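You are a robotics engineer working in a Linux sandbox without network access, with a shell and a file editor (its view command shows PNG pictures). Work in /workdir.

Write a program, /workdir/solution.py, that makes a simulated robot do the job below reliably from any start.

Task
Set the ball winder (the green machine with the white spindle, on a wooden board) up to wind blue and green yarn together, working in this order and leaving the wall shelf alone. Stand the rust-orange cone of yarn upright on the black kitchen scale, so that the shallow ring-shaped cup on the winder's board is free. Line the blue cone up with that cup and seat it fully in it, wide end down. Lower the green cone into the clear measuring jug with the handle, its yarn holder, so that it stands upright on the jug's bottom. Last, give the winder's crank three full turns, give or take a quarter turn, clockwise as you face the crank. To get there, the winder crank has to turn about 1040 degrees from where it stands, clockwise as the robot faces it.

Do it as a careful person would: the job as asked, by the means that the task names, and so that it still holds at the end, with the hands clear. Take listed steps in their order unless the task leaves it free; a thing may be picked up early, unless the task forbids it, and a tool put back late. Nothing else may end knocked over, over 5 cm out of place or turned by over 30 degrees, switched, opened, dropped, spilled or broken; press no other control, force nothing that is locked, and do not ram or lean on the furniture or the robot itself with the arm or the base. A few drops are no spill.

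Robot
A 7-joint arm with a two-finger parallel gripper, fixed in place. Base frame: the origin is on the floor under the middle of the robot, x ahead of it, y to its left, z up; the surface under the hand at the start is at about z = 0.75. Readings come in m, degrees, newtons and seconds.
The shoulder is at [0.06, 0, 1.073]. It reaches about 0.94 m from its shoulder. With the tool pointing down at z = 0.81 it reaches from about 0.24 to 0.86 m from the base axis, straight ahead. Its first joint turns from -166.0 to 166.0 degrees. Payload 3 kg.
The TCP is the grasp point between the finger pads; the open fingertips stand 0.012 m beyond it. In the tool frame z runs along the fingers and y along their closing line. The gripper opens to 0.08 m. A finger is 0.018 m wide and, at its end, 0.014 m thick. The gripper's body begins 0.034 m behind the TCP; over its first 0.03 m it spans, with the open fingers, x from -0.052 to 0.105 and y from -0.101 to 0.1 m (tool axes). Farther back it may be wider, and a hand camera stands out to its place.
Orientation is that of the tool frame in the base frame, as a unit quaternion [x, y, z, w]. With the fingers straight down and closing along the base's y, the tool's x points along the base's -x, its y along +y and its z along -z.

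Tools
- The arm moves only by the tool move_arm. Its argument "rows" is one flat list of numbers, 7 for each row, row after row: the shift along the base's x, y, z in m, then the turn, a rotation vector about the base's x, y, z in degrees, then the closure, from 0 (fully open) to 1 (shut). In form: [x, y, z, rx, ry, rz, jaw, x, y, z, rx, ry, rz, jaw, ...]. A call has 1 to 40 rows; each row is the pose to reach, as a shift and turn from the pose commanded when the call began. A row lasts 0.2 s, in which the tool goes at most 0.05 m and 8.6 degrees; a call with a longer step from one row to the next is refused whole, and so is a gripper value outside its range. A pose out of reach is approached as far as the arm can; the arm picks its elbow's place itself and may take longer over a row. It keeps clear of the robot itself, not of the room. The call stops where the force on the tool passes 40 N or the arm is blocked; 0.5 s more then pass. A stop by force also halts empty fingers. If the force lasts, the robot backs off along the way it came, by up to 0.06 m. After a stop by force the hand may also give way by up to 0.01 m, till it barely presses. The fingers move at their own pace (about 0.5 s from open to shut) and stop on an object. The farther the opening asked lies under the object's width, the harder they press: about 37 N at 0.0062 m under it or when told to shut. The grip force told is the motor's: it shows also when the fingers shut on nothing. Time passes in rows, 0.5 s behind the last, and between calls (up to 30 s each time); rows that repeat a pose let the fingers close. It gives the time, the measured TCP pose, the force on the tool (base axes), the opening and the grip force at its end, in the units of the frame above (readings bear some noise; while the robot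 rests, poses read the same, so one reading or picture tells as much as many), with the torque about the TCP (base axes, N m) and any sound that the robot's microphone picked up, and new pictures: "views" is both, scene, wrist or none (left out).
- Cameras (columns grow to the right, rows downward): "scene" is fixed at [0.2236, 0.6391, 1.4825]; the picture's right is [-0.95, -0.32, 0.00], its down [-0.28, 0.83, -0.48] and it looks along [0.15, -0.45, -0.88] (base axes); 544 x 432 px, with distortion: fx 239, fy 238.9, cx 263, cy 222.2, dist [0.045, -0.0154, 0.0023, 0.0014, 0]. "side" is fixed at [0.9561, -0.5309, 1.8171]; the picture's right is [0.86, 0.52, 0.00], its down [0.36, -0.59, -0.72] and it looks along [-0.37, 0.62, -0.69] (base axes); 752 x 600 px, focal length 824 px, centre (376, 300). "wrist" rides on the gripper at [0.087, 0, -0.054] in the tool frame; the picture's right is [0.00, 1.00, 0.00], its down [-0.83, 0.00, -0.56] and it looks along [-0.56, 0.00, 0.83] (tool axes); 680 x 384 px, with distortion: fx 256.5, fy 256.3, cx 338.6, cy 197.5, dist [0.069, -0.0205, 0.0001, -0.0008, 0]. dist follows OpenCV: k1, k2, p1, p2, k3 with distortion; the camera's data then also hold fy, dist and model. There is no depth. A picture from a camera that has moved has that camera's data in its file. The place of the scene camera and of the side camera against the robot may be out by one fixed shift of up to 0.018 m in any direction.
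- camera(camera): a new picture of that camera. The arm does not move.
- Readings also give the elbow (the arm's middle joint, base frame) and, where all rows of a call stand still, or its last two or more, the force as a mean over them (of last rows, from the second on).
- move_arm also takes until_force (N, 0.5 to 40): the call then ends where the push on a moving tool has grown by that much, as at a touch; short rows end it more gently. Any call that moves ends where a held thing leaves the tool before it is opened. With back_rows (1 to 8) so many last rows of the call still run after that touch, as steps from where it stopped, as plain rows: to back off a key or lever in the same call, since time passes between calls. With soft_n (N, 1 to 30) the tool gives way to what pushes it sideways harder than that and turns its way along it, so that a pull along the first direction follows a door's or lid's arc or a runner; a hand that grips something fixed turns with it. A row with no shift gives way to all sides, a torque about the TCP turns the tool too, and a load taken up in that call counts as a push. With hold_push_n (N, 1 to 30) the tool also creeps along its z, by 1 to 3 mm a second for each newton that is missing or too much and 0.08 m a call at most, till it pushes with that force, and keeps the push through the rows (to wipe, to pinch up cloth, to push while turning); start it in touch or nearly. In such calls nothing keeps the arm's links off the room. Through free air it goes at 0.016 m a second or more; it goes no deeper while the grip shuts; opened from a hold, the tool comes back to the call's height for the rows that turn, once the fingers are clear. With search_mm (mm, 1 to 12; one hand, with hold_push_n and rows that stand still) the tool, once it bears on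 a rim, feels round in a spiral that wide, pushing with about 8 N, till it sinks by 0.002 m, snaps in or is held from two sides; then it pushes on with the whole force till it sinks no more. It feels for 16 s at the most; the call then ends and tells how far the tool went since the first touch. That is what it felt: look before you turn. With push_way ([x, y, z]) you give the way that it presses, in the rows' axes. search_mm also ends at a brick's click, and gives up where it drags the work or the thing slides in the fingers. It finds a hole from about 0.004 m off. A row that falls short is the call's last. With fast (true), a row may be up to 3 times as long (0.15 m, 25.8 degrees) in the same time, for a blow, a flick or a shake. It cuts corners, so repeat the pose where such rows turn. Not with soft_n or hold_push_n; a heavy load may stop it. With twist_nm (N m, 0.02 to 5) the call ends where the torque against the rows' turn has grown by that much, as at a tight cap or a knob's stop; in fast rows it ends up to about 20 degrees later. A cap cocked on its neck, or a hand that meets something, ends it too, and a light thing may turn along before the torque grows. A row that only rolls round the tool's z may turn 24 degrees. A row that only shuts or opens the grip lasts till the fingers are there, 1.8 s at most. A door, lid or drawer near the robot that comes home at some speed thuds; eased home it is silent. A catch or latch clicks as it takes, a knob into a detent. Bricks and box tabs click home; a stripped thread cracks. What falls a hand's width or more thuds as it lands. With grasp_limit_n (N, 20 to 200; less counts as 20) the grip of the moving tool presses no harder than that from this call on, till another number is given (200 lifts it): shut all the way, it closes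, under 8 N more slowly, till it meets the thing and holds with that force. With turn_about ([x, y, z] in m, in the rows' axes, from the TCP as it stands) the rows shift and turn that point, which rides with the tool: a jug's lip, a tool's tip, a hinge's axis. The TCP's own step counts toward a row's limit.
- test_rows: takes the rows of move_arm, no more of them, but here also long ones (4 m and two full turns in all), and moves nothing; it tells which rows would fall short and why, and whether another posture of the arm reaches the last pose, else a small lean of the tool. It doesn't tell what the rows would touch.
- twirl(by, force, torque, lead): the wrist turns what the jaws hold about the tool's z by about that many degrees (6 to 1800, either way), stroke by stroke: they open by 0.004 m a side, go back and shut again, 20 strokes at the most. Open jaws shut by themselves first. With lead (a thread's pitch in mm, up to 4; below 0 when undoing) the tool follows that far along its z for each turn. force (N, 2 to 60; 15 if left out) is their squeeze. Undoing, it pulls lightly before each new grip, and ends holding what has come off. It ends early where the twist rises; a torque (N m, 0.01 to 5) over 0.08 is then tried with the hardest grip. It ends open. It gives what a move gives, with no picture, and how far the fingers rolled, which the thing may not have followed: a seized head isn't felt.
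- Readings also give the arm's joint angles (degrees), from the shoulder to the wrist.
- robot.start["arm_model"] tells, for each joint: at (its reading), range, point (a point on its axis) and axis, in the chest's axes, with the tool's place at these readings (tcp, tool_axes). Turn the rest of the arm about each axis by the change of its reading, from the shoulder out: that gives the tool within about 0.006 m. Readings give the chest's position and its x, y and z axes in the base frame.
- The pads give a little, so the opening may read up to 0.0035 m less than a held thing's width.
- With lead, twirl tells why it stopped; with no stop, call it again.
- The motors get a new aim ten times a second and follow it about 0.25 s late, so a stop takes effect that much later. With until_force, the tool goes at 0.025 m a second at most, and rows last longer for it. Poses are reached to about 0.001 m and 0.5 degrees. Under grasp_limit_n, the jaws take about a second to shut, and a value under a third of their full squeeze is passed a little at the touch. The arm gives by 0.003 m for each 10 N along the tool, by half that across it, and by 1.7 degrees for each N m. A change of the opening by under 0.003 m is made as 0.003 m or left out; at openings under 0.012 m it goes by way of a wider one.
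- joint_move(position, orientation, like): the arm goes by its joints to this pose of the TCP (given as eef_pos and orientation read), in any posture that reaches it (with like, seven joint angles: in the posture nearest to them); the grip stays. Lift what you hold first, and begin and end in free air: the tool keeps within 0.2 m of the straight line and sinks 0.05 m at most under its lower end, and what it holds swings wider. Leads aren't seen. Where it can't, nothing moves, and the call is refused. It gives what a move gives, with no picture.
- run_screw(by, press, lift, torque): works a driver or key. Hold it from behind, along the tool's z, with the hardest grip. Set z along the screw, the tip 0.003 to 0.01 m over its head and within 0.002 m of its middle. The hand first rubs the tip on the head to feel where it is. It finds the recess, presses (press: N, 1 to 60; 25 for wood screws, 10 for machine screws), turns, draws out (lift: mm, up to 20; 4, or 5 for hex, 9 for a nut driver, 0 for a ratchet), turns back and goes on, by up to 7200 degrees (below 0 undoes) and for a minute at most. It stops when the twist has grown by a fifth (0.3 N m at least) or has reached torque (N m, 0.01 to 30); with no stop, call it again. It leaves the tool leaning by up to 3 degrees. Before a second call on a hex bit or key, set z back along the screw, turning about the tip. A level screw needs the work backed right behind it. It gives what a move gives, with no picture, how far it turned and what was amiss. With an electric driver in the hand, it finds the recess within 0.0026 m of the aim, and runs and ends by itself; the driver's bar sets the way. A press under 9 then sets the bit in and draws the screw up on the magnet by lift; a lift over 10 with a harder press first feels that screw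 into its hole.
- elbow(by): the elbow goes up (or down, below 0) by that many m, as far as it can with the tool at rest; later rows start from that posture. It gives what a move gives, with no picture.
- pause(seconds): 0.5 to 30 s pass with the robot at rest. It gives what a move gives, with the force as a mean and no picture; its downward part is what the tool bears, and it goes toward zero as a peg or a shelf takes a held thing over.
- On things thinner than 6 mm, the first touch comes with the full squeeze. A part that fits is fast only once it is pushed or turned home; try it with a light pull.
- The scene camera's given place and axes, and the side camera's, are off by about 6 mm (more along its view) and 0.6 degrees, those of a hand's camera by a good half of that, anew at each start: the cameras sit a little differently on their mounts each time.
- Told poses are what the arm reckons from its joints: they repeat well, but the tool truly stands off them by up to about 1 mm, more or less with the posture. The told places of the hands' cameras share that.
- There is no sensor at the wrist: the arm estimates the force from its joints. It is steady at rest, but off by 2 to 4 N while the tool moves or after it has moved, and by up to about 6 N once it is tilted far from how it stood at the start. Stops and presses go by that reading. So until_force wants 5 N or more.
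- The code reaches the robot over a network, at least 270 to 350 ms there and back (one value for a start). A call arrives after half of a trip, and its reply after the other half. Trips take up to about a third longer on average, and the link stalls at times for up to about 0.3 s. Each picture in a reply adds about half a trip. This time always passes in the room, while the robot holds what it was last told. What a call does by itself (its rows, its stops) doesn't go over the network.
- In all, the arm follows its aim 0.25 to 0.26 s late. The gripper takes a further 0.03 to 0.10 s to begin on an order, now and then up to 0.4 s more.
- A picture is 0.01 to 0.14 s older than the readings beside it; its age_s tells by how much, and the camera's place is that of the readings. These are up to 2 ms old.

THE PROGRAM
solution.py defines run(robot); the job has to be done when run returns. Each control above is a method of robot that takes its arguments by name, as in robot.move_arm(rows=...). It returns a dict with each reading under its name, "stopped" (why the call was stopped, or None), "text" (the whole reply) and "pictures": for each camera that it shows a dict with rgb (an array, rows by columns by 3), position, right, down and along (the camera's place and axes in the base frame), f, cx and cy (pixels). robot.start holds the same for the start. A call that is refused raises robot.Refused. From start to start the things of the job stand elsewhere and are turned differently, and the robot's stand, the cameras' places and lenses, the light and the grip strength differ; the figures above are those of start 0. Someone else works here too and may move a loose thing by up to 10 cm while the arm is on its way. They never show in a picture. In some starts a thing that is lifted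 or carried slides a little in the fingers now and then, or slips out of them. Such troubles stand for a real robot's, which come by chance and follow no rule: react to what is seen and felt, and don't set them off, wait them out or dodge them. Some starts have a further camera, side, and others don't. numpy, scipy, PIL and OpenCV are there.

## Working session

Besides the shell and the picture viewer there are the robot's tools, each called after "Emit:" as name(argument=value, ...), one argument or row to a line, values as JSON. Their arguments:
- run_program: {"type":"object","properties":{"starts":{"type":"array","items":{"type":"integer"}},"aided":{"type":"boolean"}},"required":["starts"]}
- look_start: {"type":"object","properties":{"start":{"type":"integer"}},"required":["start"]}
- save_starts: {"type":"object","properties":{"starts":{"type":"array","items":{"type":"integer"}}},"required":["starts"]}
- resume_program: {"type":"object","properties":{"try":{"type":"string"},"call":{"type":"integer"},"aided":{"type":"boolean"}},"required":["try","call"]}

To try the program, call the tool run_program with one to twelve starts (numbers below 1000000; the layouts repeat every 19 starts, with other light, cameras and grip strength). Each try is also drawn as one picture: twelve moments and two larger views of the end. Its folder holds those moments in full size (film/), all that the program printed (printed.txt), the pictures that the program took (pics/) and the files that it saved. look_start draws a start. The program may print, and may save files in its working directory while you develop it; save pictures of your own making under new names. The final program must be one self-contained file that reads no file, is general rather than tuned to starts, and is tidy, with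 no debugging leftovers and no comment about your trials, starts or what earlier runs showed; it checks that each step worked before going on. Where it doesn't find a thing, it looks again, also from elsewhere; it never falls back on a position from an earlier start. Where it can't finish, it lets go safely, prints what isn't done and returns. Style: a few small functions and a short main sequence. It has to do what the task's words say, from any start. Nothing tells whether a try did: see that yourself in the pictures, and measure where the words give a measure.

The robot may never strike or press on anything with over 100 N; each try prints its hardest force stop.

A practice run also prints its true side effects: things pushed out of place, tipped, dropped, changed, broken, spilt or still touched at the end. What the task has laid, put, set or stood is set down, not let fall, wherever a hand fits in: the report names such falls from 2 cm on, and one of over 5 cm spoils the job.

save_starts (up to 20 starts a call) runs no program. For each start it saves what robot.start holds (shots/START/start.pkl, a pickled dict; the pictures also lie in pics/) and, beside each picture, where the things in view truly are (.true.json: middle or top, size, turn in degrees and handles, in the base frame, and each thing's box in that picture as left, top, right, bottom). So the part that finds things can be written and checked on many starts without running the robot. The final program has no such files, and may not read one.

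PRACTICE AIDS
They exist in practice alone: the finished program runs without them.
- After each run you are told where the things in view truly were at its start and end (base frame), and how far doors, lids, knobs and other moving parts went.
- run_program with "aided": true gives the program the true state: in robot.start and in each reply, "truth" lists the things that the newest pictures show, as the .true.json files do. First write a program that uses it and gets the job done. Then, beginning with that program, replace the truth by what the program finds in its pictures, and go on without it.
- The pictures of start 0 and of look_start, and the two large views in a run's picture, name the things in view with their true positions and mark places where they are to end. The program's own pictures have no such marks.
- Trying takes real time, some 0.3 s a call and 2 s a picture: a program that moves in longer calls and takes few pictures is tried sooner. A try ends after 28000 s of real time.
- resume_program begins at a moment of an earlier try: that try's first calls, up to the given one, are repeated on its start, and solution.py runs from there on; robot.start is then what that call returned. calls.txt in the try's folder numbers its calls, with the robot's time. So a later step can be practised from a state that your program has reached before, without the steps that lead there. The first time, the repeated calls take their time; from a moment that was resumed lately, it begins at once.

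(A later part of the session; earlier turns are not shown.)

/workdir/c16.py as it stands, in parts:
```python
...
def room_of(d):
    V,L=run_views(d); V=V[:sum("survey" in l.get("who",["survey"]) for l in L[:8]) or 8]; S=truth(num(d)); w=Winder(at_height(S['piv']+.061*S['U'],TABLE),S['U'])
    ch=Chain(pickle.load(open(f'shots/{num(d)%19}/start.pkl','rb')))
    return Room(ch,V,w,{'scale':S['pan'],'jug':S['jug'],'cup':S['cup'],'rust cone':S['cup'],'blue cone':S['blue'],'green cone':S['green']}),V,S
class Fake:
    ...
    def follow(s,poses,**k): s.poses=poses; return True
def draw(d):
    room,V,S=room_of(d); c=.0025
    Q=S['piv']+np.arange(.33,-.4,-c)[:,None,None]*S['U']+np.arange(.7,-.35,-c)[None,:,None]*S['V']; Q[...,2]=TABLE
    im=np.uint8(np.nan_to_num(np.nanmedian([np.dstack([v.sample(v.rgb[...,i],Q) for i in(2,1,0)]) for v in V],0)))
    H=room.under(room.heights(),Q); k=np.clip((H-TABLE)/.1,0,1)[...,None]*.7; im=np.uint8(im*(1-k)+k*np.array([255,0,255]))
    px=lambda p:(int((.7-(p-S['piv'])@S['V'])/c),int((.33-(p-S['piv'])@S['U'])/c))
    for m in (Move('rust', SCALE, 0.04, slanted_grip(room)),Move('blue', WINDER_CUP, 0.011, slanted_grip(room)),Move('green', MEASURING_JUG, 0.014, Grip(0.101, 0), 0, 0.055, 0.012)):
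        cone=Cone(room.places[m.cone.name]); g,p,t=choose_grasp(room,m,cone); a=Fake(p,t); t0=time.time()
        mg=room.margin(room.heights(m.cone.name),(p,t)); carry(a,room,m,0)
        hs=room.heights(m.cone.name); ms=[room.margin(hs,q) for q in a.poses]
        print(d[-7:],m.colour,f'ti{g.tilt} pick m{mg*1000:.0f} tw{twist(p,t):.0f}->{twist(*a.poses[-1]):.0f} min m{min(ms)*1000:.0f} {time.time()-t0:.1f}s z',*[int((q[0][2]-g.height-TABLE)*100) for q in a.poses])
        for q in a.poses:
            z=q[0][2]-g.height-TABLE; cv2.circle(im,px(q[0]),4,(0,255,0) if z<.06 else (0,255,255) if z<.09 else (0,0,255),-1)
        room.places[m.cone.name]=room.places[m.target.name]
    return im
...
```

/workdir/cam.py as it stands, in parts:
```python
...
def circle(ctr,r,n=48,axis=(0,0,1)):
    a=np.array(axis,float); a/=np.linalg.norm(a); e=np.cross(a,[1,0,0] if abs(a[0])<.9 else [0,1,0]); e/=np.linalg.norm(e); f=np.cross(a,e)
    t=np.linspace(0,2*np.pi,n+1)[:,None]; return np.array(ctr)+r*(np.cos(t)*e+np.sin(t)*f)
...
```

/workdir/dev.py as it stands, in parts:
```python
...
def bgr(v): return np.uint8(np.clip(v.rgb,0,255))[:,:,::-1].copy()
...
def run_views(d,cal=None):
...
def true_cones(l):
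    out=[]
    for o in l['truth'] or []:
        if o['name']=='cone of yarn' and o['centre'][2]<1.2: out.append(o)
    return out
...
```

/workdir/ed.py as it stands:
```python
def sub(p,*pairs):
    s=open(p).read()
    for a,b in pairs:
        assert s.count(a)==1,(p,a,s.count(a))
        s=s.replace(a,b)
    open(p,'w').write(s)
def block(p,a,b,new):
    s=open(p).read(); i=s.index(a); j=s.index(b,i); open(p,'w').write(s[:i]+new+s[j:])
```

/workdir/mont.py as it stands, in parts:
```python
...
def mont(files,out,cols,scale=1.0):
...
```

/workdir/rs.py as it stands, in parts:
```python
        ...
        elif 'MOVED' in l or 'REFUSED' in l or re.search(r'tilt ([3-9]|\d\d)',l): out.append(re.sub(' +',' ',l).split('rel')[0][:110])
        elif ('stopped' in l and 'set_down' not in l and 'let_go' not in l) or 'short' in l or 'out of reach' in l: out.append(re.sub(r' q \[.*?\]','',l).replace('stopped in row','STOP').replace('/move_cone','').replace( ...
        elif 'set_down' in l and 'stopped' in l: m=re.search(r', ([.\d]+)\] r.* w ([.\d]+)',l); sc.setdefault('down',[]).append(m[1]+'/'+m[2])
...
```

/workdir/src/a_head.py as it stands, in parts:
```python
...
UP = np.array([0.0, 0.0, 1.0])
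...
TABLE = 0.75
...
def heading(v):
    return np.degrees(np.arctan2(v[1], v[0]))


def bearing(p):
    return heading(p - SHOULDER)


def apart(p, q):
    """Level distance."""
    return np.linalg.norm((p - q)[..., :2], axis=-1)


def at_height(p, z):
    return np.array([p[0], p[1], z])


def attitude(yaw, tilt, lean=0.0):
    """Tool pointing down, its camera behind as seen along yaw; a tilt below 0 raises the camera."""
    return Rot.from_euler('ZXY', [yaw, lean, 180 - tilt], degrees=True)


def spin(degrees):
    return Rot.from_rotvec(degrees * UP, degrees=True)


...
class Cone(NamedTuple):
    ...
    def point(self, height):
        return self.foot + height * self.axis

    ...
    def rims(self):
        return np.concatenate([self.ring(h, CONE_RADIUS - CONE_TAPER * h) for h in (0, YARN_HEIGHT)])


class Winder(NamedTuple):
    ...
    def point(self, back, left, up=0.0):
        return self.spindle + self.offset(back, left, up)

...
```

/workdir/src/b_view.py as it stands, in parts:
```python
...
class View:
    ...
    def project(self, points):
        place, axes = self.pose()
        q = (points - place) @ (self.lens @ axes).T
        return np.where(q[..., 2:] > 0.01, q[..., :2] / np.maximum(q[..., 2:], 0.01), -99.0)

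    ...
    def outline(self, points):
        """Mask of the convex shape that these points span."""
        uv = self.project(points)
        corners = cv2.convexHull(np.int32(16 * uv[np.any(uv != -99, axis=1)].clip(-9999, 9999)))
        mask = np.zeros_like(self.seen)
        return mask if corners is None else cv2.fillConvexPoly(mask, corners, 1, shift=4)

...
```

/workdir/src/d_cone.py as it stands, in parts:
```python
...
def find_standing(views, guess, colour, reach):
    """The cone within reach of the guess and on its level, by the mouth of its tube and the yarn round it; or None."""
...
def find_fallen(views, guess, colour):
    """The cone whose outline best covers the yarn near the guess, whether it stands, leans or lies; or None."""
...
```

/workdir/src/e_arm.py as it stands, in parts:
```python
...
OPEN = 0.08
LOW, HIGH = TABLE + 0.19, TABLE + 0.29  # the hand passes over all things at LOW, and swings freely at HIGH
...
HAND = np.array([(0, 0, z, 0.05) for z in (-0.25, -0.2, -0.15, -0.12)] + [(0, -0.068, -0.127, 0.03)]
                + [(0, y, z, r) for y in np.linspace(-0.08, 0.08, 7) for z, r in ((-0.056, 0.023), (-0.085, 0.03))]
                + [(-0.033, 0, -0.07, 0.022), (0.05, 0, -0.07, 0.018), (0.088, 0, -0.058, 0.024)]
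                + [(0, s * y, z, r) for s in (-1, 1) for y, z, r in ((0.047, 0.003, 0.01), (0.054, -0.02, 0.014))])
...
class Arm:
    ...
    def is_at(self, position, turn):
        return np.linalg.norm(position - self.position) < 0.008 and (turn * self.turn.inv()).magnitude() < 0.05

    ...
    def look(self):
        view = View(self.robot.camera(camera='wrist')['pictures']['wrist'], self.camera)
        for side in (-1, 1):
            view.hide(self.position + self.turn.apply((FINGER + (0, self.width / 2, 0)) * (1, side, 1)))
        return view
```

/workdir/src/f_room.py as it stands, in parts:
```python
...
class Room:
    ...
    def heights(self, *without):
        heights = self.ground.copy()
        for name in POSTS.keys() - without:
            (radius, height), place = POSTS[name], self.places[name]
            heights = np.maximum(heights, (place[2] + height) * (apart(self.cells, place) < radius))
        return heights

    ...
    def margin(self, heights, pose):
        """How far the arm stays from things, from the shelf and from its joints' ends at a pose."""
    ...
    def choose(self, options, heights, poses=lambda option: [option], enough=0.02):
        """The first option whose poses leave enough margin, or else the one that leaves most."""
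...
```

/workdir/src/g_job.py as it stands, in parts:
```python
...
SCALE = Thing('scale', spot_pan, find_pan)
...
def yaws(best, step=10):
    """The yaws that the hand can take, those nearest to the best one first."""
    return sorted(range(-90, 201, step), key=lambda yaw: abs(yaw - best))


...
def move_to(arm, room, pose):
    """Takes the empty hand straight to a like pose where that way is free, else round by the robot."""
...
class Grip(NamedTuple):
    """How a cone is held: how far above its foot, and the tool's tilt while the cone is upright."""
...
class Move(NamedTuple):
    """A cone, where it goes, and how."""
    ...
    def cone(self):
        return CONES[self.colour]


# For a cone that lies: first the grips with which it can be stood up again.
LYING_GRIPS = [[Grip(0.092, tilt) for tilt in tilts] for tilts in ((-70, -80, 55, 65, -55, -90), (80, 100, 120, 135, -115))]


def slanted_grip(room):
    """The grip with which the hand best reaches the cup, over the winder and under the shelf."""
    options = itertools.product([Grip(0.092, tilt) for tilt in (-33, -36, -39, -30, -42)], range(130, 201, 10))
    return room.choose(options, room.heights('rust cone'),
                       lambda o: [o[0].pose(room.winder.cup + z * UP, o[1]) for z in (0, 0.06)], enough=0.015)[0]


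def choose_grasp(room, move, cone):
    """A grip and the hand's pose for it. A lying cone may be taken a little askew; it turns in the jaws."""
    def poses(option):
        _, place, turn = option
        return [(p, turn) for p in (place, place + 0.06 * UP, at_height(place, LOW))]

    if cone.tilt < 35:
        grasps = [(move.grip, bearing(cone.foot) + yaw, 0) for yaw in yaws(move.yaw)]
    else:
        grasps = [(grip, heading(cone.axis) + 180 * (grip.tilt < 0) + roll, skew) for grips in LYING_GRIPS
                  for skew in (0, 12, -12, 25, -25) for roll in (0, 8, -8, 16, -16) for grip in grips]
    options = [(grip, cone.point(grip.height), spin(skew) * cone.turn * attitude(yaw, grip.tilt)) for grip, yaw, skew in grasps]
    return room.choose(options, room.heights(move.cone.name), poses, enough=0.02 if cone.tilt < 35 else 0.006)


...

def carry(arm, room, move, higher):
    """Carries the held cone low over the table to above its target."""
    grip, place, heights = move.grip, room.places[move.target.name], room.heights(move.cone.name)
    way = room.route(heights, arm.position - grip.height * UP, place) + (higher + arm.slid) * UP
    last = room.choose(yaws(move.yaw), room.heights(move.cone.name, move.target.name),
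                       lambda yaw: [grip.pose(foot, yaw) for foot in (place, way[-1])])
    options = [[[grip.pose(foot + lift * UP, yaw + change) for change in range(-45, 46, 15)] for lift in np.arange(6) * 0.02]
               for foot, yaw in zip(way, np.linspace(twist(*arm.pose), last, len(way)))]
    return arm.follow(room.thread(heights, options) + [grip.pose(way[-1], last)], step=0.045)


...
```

```bash
cd /workdir && grep -v "margin\|rel \[.*\]$.*XX\|crank\|stand" runs/016_start10/log.txt | awk '/cone \[/{ if ($0 ~ /0.885 +-0.28|0.376 +0.044/) next }1' | sed -E 's/ q \[[^]]*\]//; s/move_ //; s/, /,/g; s/ +/ /g; s/stopped in row/STOP/; s/ r0.*w 0/ w 0/' | awk '{n=$1+0; if(n>0)k=n; if(k>=17)print}' | awk '/w 0.0[0-6]|cone|PIC/' | grep -v "w 0.053[0-9] .*\] *$" | cut -c1-110 | head -90
```

```text
17 PIC 7 sweep survey
 cone [ 0.347 -0.055 0.809] tilt 0 yaw 167.0 rel [-220. 157. -261.]
23 t52 20 [0.49,-0.565,0.857] w 0.0538 F [-2.4,1.5,-1.4] out of reach,approached as far as the arm can: row 19
24 t53 2 [0.49,-0.566,0.855] w 0.0538 F [-1.1,0.8,-2.2] out of reach,approached as far as the arm can: row 1 (
29 t65 4 grip [0.496,-0.579,0.846] w 0.0487 F [0.9,0.2,4.4] 
30 t68 11 [0.492,-0.3,0.853] w 0.0487 F [0.7,1.6,-1.5] 
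31 t69 2 [0.493,-0.301,0.846] w 0.0487 F [0.3,-1.8,-0.7] STOP 1: the force on the tool changed by as much as w
38 t85 4 grip [0.494,-0.3,0.846] w 0.049 F [1.3,0.0,-0.3] 
39 t88 11 [0.495,-0.581,0.856] w 0.049 F [0.4,-0.5,-4.6] 
40 t90 2 [0.495,-0.581,0.847] w 0.049 F [-0.3,-0.2,-2.4] STOP 1: the force on the tool changed by as much as w
47 t108 4 grip [0.495,-0.58,0.846] w 0.0493 F [0.1,1.4,0.0] 
48 t111 11 [0.494,-0.3,0.856] w 0.0493 F [0.3,-0.3,-1.6] 
49 t113 2 [0.495,-0.3,0.845] w 0.0493 F [-1.6,0.2,-1.0] STOP 1: the force on the tool changed by as much as wa
57 t132 4 grip [0.494,-0.3,0.846] w 0.049 F [0.4,1.1,0.4] 
58 t134 11 [0.494,-0.404,0.856] w 0.0157 F [1.5,3.5,-3.0] STOP 5: the held thing left the tool; the commanded 
69 PIC 8 true_cone
 cone [ 0.482 -0.308 0.809] tilt 0 yaw 161.0 rel [ -13. 272. -181.]
74 t183 4 grip [0.482,-0.308,0.842] w 0.054 F [1.3,0.3,-2.8] 
75 t186 11 [0.495,-0.58,0.859] w 0.0482 F [-0.4,1.8,2.2] 
76 t187 2 [0.494,-0.58,0.859] w 0.0482 F [-1.5,0.6,-0.3] STOP 1: the force on the tool changed by as much as w
83 t205 4 grip [0.495,-0.579,0.844] w 0.0504 F [0.8,0.3,0.5] 
84 t208 11 [0.493,-0.3,0.857] w 0.0512 F [0.2,-1.6,1.6] 
85 t210 2 [0.493,-0.3,0.857] w 0.051 F [-0.1,-1.7,-2.9] STOP 1: the force on the tool changed by as much as wa
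96 PIC 9 true_cone
 cone [ 0.516 -0.326 0.809] tilt 0 yaw -178.0 rel [ 23. -26. -181.]
99 t242 4 grip [0.516,-0.326,0.842] w 0.0543 F [0.6,0.1,-2.8] 
100 t245 10 [0.495,-0.581,0.857] w 0.0543 F [-0.7,0.1,-2.7] 
101 t247 2 [0.495,-0.58,0.842] w 0.0543 F [-0.5,0.1,-1.5] STOP 1: the force on the tool changed by as much as 
109 t268 11 [0.494,-0.3,0.858] w 0.0487 F [-0.3,-3.1,1.9] 
110 t269 2 [0.494,-0.3,0.858] w 0.0487 F [-1.0,-0.1,-0.4] STOP 1: the force on the tool changed by as much as 
121 PIC 10 true_cone
 cone [ 0.505 -0.355 0.809] tilt 0 yaw 172.0 rel [ 11. -55. -181.]
126 t310 2 [0.496,-0.58,0.843] w 0.0535 F [0.7,1.4,-2.1] STOP 1: the force on the tool changed by as much as w
135 t332 2 [0.494,-0.301,0.841] w 0.0535 F [0.3,0.2,-3.8] STOP 1: the force on the tool changed by as much as 
144 t354 11 [0.494,-0.58,0.859] w 0.0482 F [2.6,0.5,-0.3] 
145 t355 2 [0.494,-0.58,0.859] w 0.0482 F [-0.4,0.5,-1.6] STOP 1: the force on the tool changed by as much as 
152 t374 4 grip [0.495,-0.58,0.847] w 0.0476 F [0.6,0.0,-1.6] 
153 t377 11 [0.494,-0.3,0.858] w 0.049 F [0.8,-0.3,-1.8] 
154 t378 2 [0.494,-0.3,0.857] w 0.049 F [1.0,0.6,-1.4] STOP 1: the force on the tool changed by as much as was
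162 t396 4 grip [0.494,-0.3,0.842] w 0.0521 F [0.4,-0.1,-3.3] 
163 t400 11 [0.496,-0.579,0.856] w 0.051 F [1.0,-0.4,-5.2] 
164 t402 2 [0.495,-0.579,0.845] w 0.051 F [0.4,-1.6,-4.5] STOP 1: the force on the tool changed by as much as 
171 t421 4 grip [0.494,-0.581,0.843] w 0.0521 F [0.5,0.7,1.0] 
172 t424 11 [0.494,-0.3,0.857] w 0.0512 F [-0.1,0.6,-1.6] 
173 t425 2 [0.494,-0.3,0.858] w 0.0512 F [0.4,-0.3,-0.6] STOP 1: the force on the tool changed by as much as w
184 PIC 11 true_cone
 cone [ 0.514 -0.368 0.809] tilt 0 yaw 137.0 rel [ 20. -68. -181.]
189 t465 2 [0.495,-0.581,0.842] w 0.0538 F [0.5,-0.1,-1.1] STOP 1: the force on the tool changed by as much as
197 t485 11 [0.494,-0.3,0.857] w 0.0524 F [0.8,0.3,-2.9] 
198 t487 2 [0.494,-0.3,0.846] w 0.0524 F [0.7,0.1,-2.7] STOP 1: the force on the tool changed by as much as wa
207 t509 11 [0.494,-0.58,0.858] w 0.0482 F [0.3,0.2,0.5] 
208 t511 2 [0.495,-0.579,0.858] w 0.0482 F [1.2,2.1,-0.1] STOP 1: the force on the tool changed by as much as 
215 t528 4 grip [0.494,-0.581,0.844] w 0.0507 F [-2.5,0.1,5.2] 
216 t531 11 [0.495,-0.3,0.854] w 0.0507 F [-0.1,0.0,-2.0] 
217 t533 2 [0.494,-0.3,0.844] w 0.0507 F [-2.1,2.4,-0.1] STOP 1: the force on the tool changed by as much as w
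225 t552 4 grip [0.494,-0.3,0.845] w 0.0504 F [1.3,-1.4,3.5] 
226 t555 11 [0.494,-0.579,0.854] w 0.0504 F [-1.3,1.5,-4.1] 
227 t557 2 [0.496,-0.58,0.845] w 0.0504 F [2.0,0.9,-1.1] STOP 1: the force on the tool changed by as much as w
234 t575 4 grip [0.494,-0.58,0.844] w 0.051 F [0.4,-0.3,0.7] 
235 t578 11 [0.494,-0.3,0.857] w 0.0515 F [-0.9,-1.3,1.3] 
236 t579 2 [0.494,-0.299,0.857] w 0.0515 F [-1.0,0.5,-3.8] STOP 1: the force on the tool changed by as much as
247 PIC 12 true_cone
 cone [ 0.477 -0.271 0.779] tilt 96 yaw -5.0 rel [ -16. 29. -211.]
249 PIC 13 look_down seek
 cone [ 0.477 -0.271 0.779] tilt 96 yaw -5.0 rel [ 17. 5. -231.]
251 PIC 14 look_down seek
 cone [ 0.477 -0.271 0.779] tilt 96 yaw -5.0 rel [ 12. -106. -231.]
253 PIC 15 look_down seek
 cone [ 0.477 -0.271 0.779] tilt 96 yaw -5.0 rel [ 120. 50. -231.]
260 t638 4 grip/pick [0.461,-0.24,0.774] w 0.0524 F [0.2,1.9,-1.6] 
261 t643 21 put_aside [0.44,-0.35,0.871] w 0.0521 F [0.2,0.0,-1.5] 
262 t646 4 let_go/put_aside [0.44,-0.351,0.844] w 0.0521 F [0.1,-0.5,0.2] STOP 2: the force on the tool change
268 PIC 16 look_down seek
 cone [ 0.44 -0.353 0.809] tilt 0 yaw 95.0 rel [ -2. 38. -201.]
270 PIC 17 look_down seek
 cone [ 0.44 -0.353 0.809] tilt 0 yaw 95.0 rel [ -38. -80. -201.]
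279 t684 2 [0.495,-0.58,0.842] w 0.0538 F [1.2,1.0,-1.9] STOP 2: the force on the tool changed by as much as w
288 t706 2 [0.494,-0.3,0.841] w 0.0538 F [1.4,0.0,-0.6] STOP 1: the force on the tool changed by as much as wa
298 t730 2 [0.495,-0.58,0.843] w 0.0538 F [-1.5,1.1,0.3] STOP 1: the force on the tool changed by as much as w
306 t750 11 [0.495,-0.459,0.856] w 0.0143 F [-0.2,0.4,-0.9] STOP 5: the held thing left the tool; the commande
309 PIC 18 true_cone
 cone [ 0.492 -0.553 0.809] tilt 0 yaw 96.0 rel [ -2. -94. -182.]
316 PIC 19 true_cone
 cone [ 0.491 -0.351 0.809] tilt 0 yaw 101.0 rel [ -2. -51. -181.]
324 t799 3 [0.495,-0.58,0.843] w 0.0538 F [0.0,0.1,-3.1] STOP 2: the force on the tool changed by as much as w
333 t823 3 [0.494,-0.3,0.842] w 0.0535 F [-0.1,0.5,-2.7] STOP 2: the force on the tool changed by as much as w
345 PIC 20 true_cone
 cone [ 0.492 -0.516 0.809] tilt 0 yaw 100.0 rel [ -2. 64. -182.]
352 t873 3 [0.494,-0.301,0.841] w 0.0535 F [0.4,-0.6,-0.7] STOP 2: the force on the tool changed by as much as
362 t898 3 [0.496,-0.579,0.843] w 0.0535 F [0.3,0.5,-1.2] STOP 2: the force on the tool changed by as much as 
```

```bash
cd /workdir && python3 - <<'E'
from ed import *
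block('src/g_job.py',"# For a cone that lies","def slanted_grip",'''# For a cone that lies: first the grips with which it can be stood up again.
LYING_GRIPS = ([Grip(0.092, tilt) for tilt in (-70, -80, 55, 65, -55, -90)],
               [Grip(height, tilt) for height in (0.085, 0.06) for tilt in (65, 80, 100, 120, 135, -80, -100, -120)])


''')
block('src/g_job.py',"def choose_grasp","def carry",'''def approach(place, turn):
    """The poses by which the open fingers come down on both sides of a place."""
    closing = turn.apply([0, 1, 0])
    above = place + 0.06 * (UP - closing * closing[2])
    return [(at_height(above, max(above[2], LOW - 0.04)), turn), (above, turn), (place, turn)]


def choose_grasp(room, move, cone):
    """A grip and the hand's pose for it. A lying cone may be taken askew, from one side and by the fingertips."""
    def grasp(grip, yaw, skew=0, roll=0):
        turn = spin(skew) * cone.turn * attitude(yaw + roll, grip.tilt)
        return grip, (cone.point(grip.height) - turn.apply(0.0003 * abs(roll) * UP), turn)

    if cone.tilt < 35:
        options = [grasp(move.grip, bearing(cone.foot) + yaw) for yaw in yaws(move.yaw)]
    else:
        options = [grasp(grip, heading(cone.axis) + 180 * (grip.tilt < 0), skew, roll) for grips in LYING_GRIPS
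                   for skew in (0, 12, -12, 25, -25) for roll in (0, 10, -10, 20, -20, 30, -30) for grip in grips]
    return room.choose(options, room.heights(move.cone.name), lambda option: approach(*option[1]),
                       enough=0.02 if cone.tilt < 35 else 0.006)


def pick(arm, room, move, cone):
    """Closes the hand on a cone, looking on the way down that it is still there. The grip, or None."""
    def still_there():
        return cone.tilt > 0 or find_standing([arm.look()], cone.foot, move.colour, 0.009)

    grip, pose = choose_grasp(room, move, cone)
    high, *down = approach(*pose)
    if move_to(arm, room, high):
        arm.grip(move.opening if apart(cone.foot, room.places[move.target.name]) < move.tolerance else OPEN)
        if still_there():
            arm.follow(down, until_force=8)
            if arm.is_at(*pose) and still_there():
                arm.grip(0)
    return grip if arm.holding else None


''')
sub('c16.py',("g,p,t=choose_grasp(room,m,cone)","g,(p,t)=choose_grasp(room,m,cone)"))
E
cat > c25.py <<'E'
from c16 import *
ims=[]
for d,k,col in (('014_start17',17,'rust'),('015_start17',12,'rust'),('016_start10',13,'blue')):
    room,_,S=room_of(d); V,L=run_views(d)
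    o=[o for o in true_cones(L[k]) if o['tilt']>50][0]; t0=time.time()
    c=find_fallen(V[k:k+3],at_height(o['centre'],TABLE),col)
    print(d,'err',((c.point(.059)-o['centre'])*1000).round(),'tilt',round(c.tilt),o['tilt'],'hd',round(heading(c.axis)-heading(S['U'])),'uv',(c.point(.059)-S['piv'])@S['U'],(c.point(.059)-S['piv'])@S['V'])
    m=Move(col,SCALE,.04,Grip(.092,-33)); g,(p,t)=choose_grasp(room,m,c); H=room.heights(m.cone.name)
    print('  ',g,[round(room.margin(H,q)*1000) for q in approach(p,t)],'z',t.apply(UP)@np.c_[S['U'],S['V'],UP],'y',t.apply([0,1,0])@np.c_[S['U'],S['V'],UP],round(time.time()-t0))
    for v in V[k:k+3]:
        im=bgr(v); cs,_=cv2.findContours(v.outline(c.rims()),0,1); cv2.drawContours(im,cs,-1,(0,255,0),1)
        for b in HAND[-4:]:
            q=v.project(p+t.apply(b[:3])); cv2.circle(im,tuple(np.int32(q)),8,(255,0,255),1)
        x,y=np.int32(v.project(c.point(.05))).clip((130,110),(550,274)); ims.append(im[y-110:y+110,x-130:x+130])
mont([cv2.resize(i,None,fx=1.5,fy=1.5) for i in ims],'v/a.png',3)
E
python3 c25.py
```

```text
014_start17 err [-7.  1. 12.] tilt 114 96 hd 86 uv 0.18533000481649253 0.17618093466694584
   Grip(height=0.06, tilt=135) [37, 18, -5] z [ 0.502  0.177 -0.847] y [-0.856  0.242 -0.457] 13
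015_start17 err [-0.  1.  4.] tilt 103 101 hd -5 uv 0.1974672612935175 0.16796907464221478
   Grip(height=0.06, tilt=135) [36, 15, -5] z [ 0.578  0.302 -0.758] y [0.194 0.852 0.487] 12
016_start10 err [-1.  2. -2.] tilt 96 96 hd 116 uv -0.19822372020370282 0.011155281750455548
   Grip(height=0.092, tilt=-80) [83, 54, 11] z [ 0.12  -0.241 -0.963] y [ 0.896  0.444 -0.   ] 2
```

View /workdir/v/a.png

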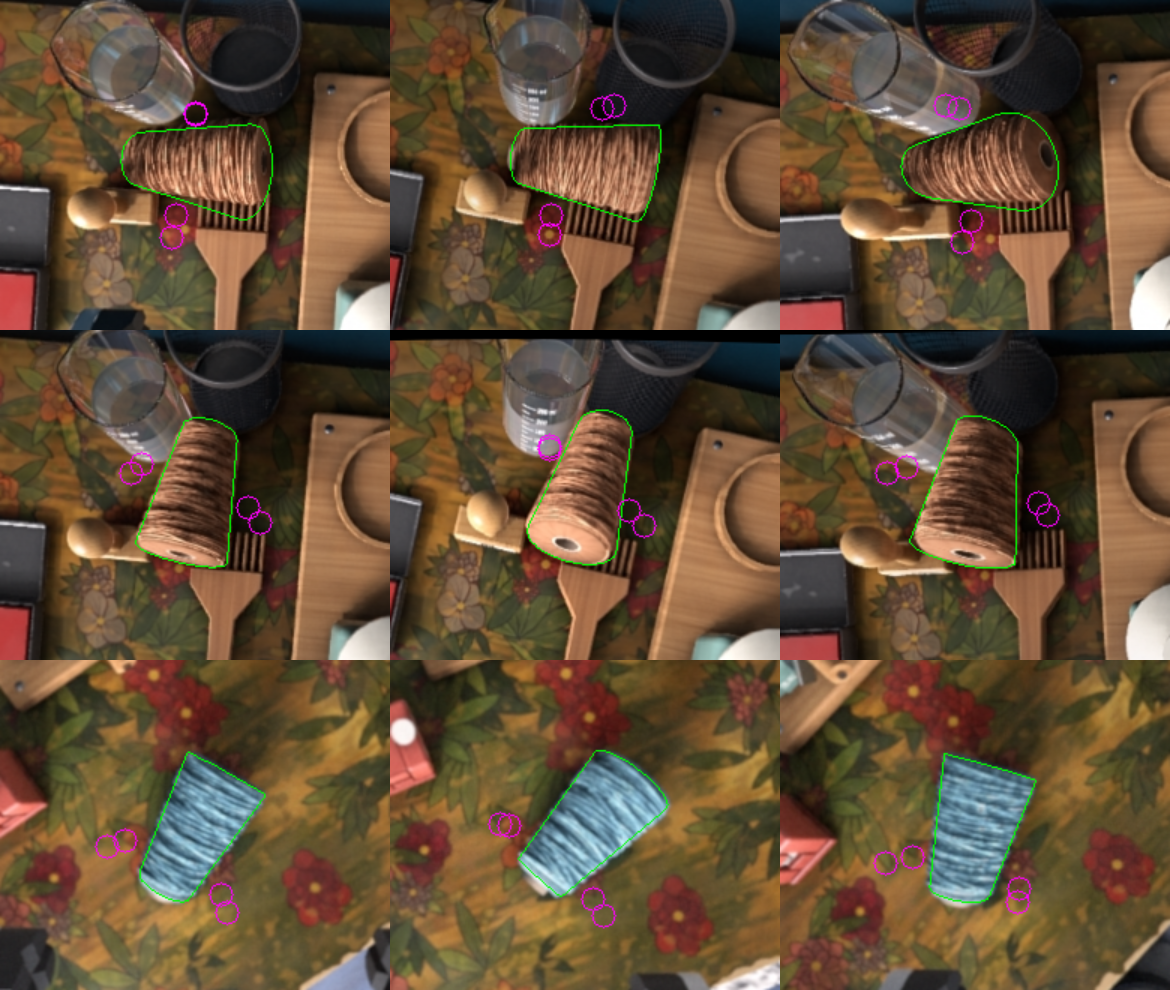

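```bash
cd /workdir; ls; cat build.sh; wc -l src/*; cat src/a_head.py src/b_view.py
```

```text
build.sh
c1.py
c10.py
c11.py
c12.py
c13.py
c14.py
c15.py
c16.py
c17.py
c18.py
c19.py
c2.py
c20.py
c21.py
c22.py
c23.py
c24.py
c25.py
c3.py
c4.py
c5.py
c6.py
c7.py
c8.py
c9.py
cam.py
collect.py
data.py
dev.py
ed.py
exp_slip.py
kin.py
lg.sh
lib0.py
lib1.py
mont.py
pics
rs.py
runs
shots
show.sh
solution.py
src
start0
t1.py
t2.py
t3.py
t4.py
t5.py
t6.py
t7.py
tab.py
v
#!/bin/bash
# build.sh [main file]: solution.py with practice logging
cd /workdir; cat src/[a-y]_*.py $1 src/z_log.py > solution.py; python3 -c "import solution"
  139 src/a_head.py
   86 src/b_view.py
  111 src/c_find.py
   52 src/d_cone.py
  159 src/e_arm.py
  118 src/f_room.py
  341 src/g_job.py
   42 src/z_log.py
 1048 total
"""Sets the ball winder up: rust cone onto the scale, blue cone into the cup, green cone into
the jug, then three turns of the crank. Everything is found in pictures of the wrist camera."""
import itertools
from functools import partial
from typing import Callable, NamedTuple

import cv2
import numpy as np
from scipy import ndimage, optimize
from scipy.spatial.transform import Rotation as Rot

UP = np.array([0.0, 0.0, 1.0])
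SHOULDER = np.array([0.06, 0.0, 0.0])
TABLE = 0.75

# Sizes of the things in m; heights are above what they stand on.
CONE_HEIGHT, YARN_HEIGHT, CONE_RADIUS, CONE_TAPER = 0.118, 0.107, 0.036, 0.117
JUG_HEIGHT, JUG_FLOOR, PAN_HEIGHT, BOARD_HEIGHT = 0.145, 0.004, 0.018, 0.016
AXLE_HEIGHT, SPINDLE_TO_CUP, SPINDLE_TO_KNOB, CRANK_RADIUS, KNOB_RADIUS = 0.058, 0.15, 0.118, 0.038, 0.008
# Their round edges: height, radius of the brighter side, radius of the darker side.
TUBE = [(0.115, 0.0105, 0.008)]
SPINDLE = [(0.067, 0.045, 0.048), (0.148, 0.0128, 0.0152)]
CUP = [(0.01, 0.0475, 0.0445), (0.01, 0.049, 0.052)]
JUG = [(JUG_HEIGHT, 0.059, 0.0565), (JUG_HEIGHT, 0.059, 0.0615), (JUG_FLOOR, 0.047, 0.0435), (JUG_FLOOR, 0.047, 0.0505)]
# Colours as log(green / red), log(blue / green).
COLOURS = {'rust': (-0.35, -0.26), 'blue': (0.27, 0.11), 'green': (0.11, -0.11),
           'mint': (0.2, -0.04), 'white': (-0.04, -0.045), 'black': (0.0, 0.08), 'wood': (-0.3, -0.35), 'cloth': (-0.265, -0.535)}


class Unfinished(Exception):
    """A step could not be done."""


# ---------------------------------------------------------------- geometry

def unit(degrees):
    a = np.radians(degrees)
    return np.stack([np.cos(a), np.sin(a), np.zeros_like(a)], -1)


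def heading(v):
    return np.degrees(np.arctan2(v[1], v[0]))


def bearing(p):
    return heading(p - SHOULDER)


def apart(p, q):
    """Level distance."""
    return np.linalg.norm((p - q)[..., :2], axis=-1)


def at_height(p, z):
    return np.array([p[0], p[1], z])


def attitude(yaw, tilt, lean=0.0):
    """Tool pointing down, its camera behind as seen along yaw; a tilt below 0 raises the camera."""
    return Rot.from_euler('ZXY', [yaw, lean, 180 - tilt], degrees=True)


def spin(degrees):
    return Rot.from_rotvec(degrees * UP, degrees=True)


def path(corners, step=0.04):
    """The poses on the straight ways from each of these poses to the next, a row's length apart."""
    poses = corners[:1]
    for start, end in zip(corners, corners[1:]):
        shift, swing = end[0] - start[0], (end[1] * start[1].inv()).as_rotvec()
        n = int(max(np.linalg.norm(shift) / step, np.linalg.norm(swing) / 0.12)) + 1
        poses += [(start[0] + shift * k / n, Rot.from_rotvec(swing * k / n) * start[1]) for k in range(1, n + 1)]
    return poses


def grid(centre, half, cell):
    """Level square of points, indexed [x, y]."""
    s = np.arange(-round(half / cell), round(half / cell) + 1) * cell
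    return centre + np.stack([*np.meshgrid(s, s, indexing='ij'), np.zeros((len(s), len(s)))], -1)


def peak(points, score):
    best = np.unravel_index(np.argmax(score), score.shape)
    return points[best], score[best]


def peaks(points, score, count):
    """The highest points of a map that lie well apart."""
    for _ in range(count):
        best, _ = peak(points, score)
        score = np.where(apart(points, best) < 0.05, score.min(), score)
        yield best


class Cone(NamedTuple):
    """A cone of yarn: the middle of its wide end, and its axis."""
    foot: np.ndarray
    axis: np.ndarray = UP

    @property
    def tilt(self):
        return np.degrees(np.arccos(np.clip(self.axis[2], -1, 1)))

    @property
    def turn(self):
        """The shortest turn from upright to this cone."""
        return Rot.from_rotvec(self.tilt * unit(heading(self.axis) + 90), degrees=True)

    def point(self, height):
        return self.foot + height * self.axis

    def ring(self, height, radius):
        return self.point(height) + radius * self.turn.apply(unit(np.arange(0, 360, 10.0)))

    def rims(self):
        return np.concatenate([self.ring(h, CONE_RADIUS - CONE_TAPER * h) for h in (0, YARN_HEIGHT)])


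class Winder(NamedTuple):
    """The winder: its spindle's place on the table, and the direction from there to the cup."""
    spindle: np.ndarray
    along: np.ndarray

    def offset(self, back, left, up=0.0):
        return back * self.along + left * np.cross(UP, self.along) + up * UP

    def point(self, back, left, up=0.0):
        return self.spindle + self.offset(back, left, up)

    @property
    def cup(self):
        return self.point(SPINDLE_TO_CUP, 0, BOARD_HEIGHT)

    def knob(self, angle):
        """The middle of the crank's knob at an angle, clockwise from straight up as one faces it."""
        a = np.radians(angle)[..., None]
        return self.point(-SPINDLE_TO_KNOB, -CRANK_RADIUS * np.sin(a), AXLE_HEIGHT + CRANK_RADIUS * np.cos(a))


# ---------------------------------------------------------------- pictures

class Camera:
    """How the wrist camera differs from its data: a shift and turn on its mount, and a colour cast."""

    def __init__(self):
        self.mount, self.cast = np.zeros(6), np.zeros(2)

    def balance(self, views):
        """Takes the colour cast from the tablecloth."""
        self.cast = np.median(np.concatenate([v.chroma[v.clothlike] for v in views]), 0) - COLOURS['cloth']

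    def calibrate(self, views):
        """Fits the mount so that the views agree on the pattern of the tablecloth."""
        sift, matcher, pairs = cv2.SIFT_create(contrastThreshold=0.02), cv2.BFMatcher(crossCheck=True), []
        features = [sift.detectAndCompute(np.uint8(v.grey), cv2.erode(v.seen, np.ones((9, 9)))) for v in views]
        for (a, (keys_a, marks_a)), (b, (keys_b, marks_b)) in itertools.combinations(zip(views, features), 2):
            if len(keys_a) and len(keys_b):
                uv = np.array([(keys_a[m.queryIdx].pt, keys_b[m.trainIdx].pt) for m in matcher.match(marks_a, marks_b)])
                pairs.append((a, b, uv[apart(a.onto(uv[:, 0]), b.onto(uv[:, 1])) < 0.018]))

        def misfit(mount):
            self.mount = mount
            gaps = [(a.onto(uv[:, 0]) - b.onto(uv[:, 1]))[:, :2].ravel() for a, b, uv in pairs]
            return np.concatenate(gaps + [0.2 * mount[:3], 0.1 * mount[3:]]) * 1000

        self.mount = optimize.least_squares(misfit, np.zeros(6), loss='cauchy', x_scale=0.003).x


class View:
    """An undistorted picture of the wrist camera."""

    def __init__(self, picture, camera):
        self.camera = camera
        self.told = np.array(picture['position']), np.array([picture[k] for k in ('right', 'down', 'along')])
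        self.lens = np.array([[picture['f'], 0, picture['cx']], [0, picture['fy'], picture['cy']], [0, 0, 1]])
        rgb, dist = np.asarray(picture['rgb'], np.float32), np.array(picture['dist'])
        self.rgb = cv2.undistort(rgb, self.lens, dist)
        self.grey = self.rgb.mean(2)
        self.shade = np.log(self.grey + self.rgb[..., 2] + 20)
        self.chroma = np.diff(np.log(cv2.GaussianBlur(self.rgb, (0, 0), 1.2) + 8), axis=2)
        self.clothlike = self.chroma.sum(2) < -0.5
        self.seen = np.uint8(cv2.undistort(np.ones_like(self.grey), self.lens, dist) > 0.99)

    def likeness(self, colour, spread=0.07):
        """How well each pixel has that colour, 0 to 1; colours pale near full brightness."""
        paling = np.clip((275 - self.rgb.max(2, keepdims=True)) / 50, 0.5, 1)
        off = self.chroma - paling * (COLOURS[colour] + self.camera.cast)
        return np.exp(-0.5 * np.sum(off ** 2, 2) / spread ** 2) * (self.grey < 100 if colour == 'black' else 1)

    def roughness(self):
        """Mask of what has a fine texture, like yarn and unlike wood."""
        return cv2.blur(np.float32(np.abs(self.shade - cv2.GaussianBlur(self.shade, (0, 0), 1.5)) > 0.025), (9, 9)) > 0.45

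    def pose(self):
        (place, axes), mount = self.told, self.camera.mount
        return place + mount[:3] @ axes, Rot.from_rotvec(mount[3:]).as_matrix() @ axes

    def project(self, points):
        place, axes = self.pose()
        q = (points - place) @ (self.lens @ axes).T
        return np.where(q[..., 2:] > 0.01, q[..., :2] / np.maximum(q[..., 2:], 0.01), -99.0)

    def onto(self, pixels, level=TABLE):
        """Where the rays through these pixels meet a level."""
        place, axes = self.pose()
        rays = np.c_[pixels, np.ones(len(pixels))] @ np.linalg.inv(self.lens).T @ axes
        return place + rays * (level - place[2]) / rays[:, 2:]

    def outline(self, points):
        """Mask of the convex shape that these points span."""
        uv = self.project(points)
        corners = cv2.convexHull(np.int32(16 * uv[np.any(uv != -99, axis=1)].clip(-9999, 9999)))
        mask = np.zeros_like(self.seen)
        return mask if corners is None else cv2.fillConvexPoly(mask, corners, 1, shift=4)

    def hide(self, points):
        self.seen &= 1 - self.outline(points)

    def sample(self, image, points):
        """The image's values at these points in space; nan where they aren't in view."""
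        uv = np.float32(self.project(points)).reshape(len(points), -1, 2)
        image = np.where(self.seen, image, np.nan).astype(np.float32)
        values = cv2.remap(image, uv, None, cv2.INTER_LINEAR, borderValue=np.nan)
        return values.reshape(points.shape[:-1])
```

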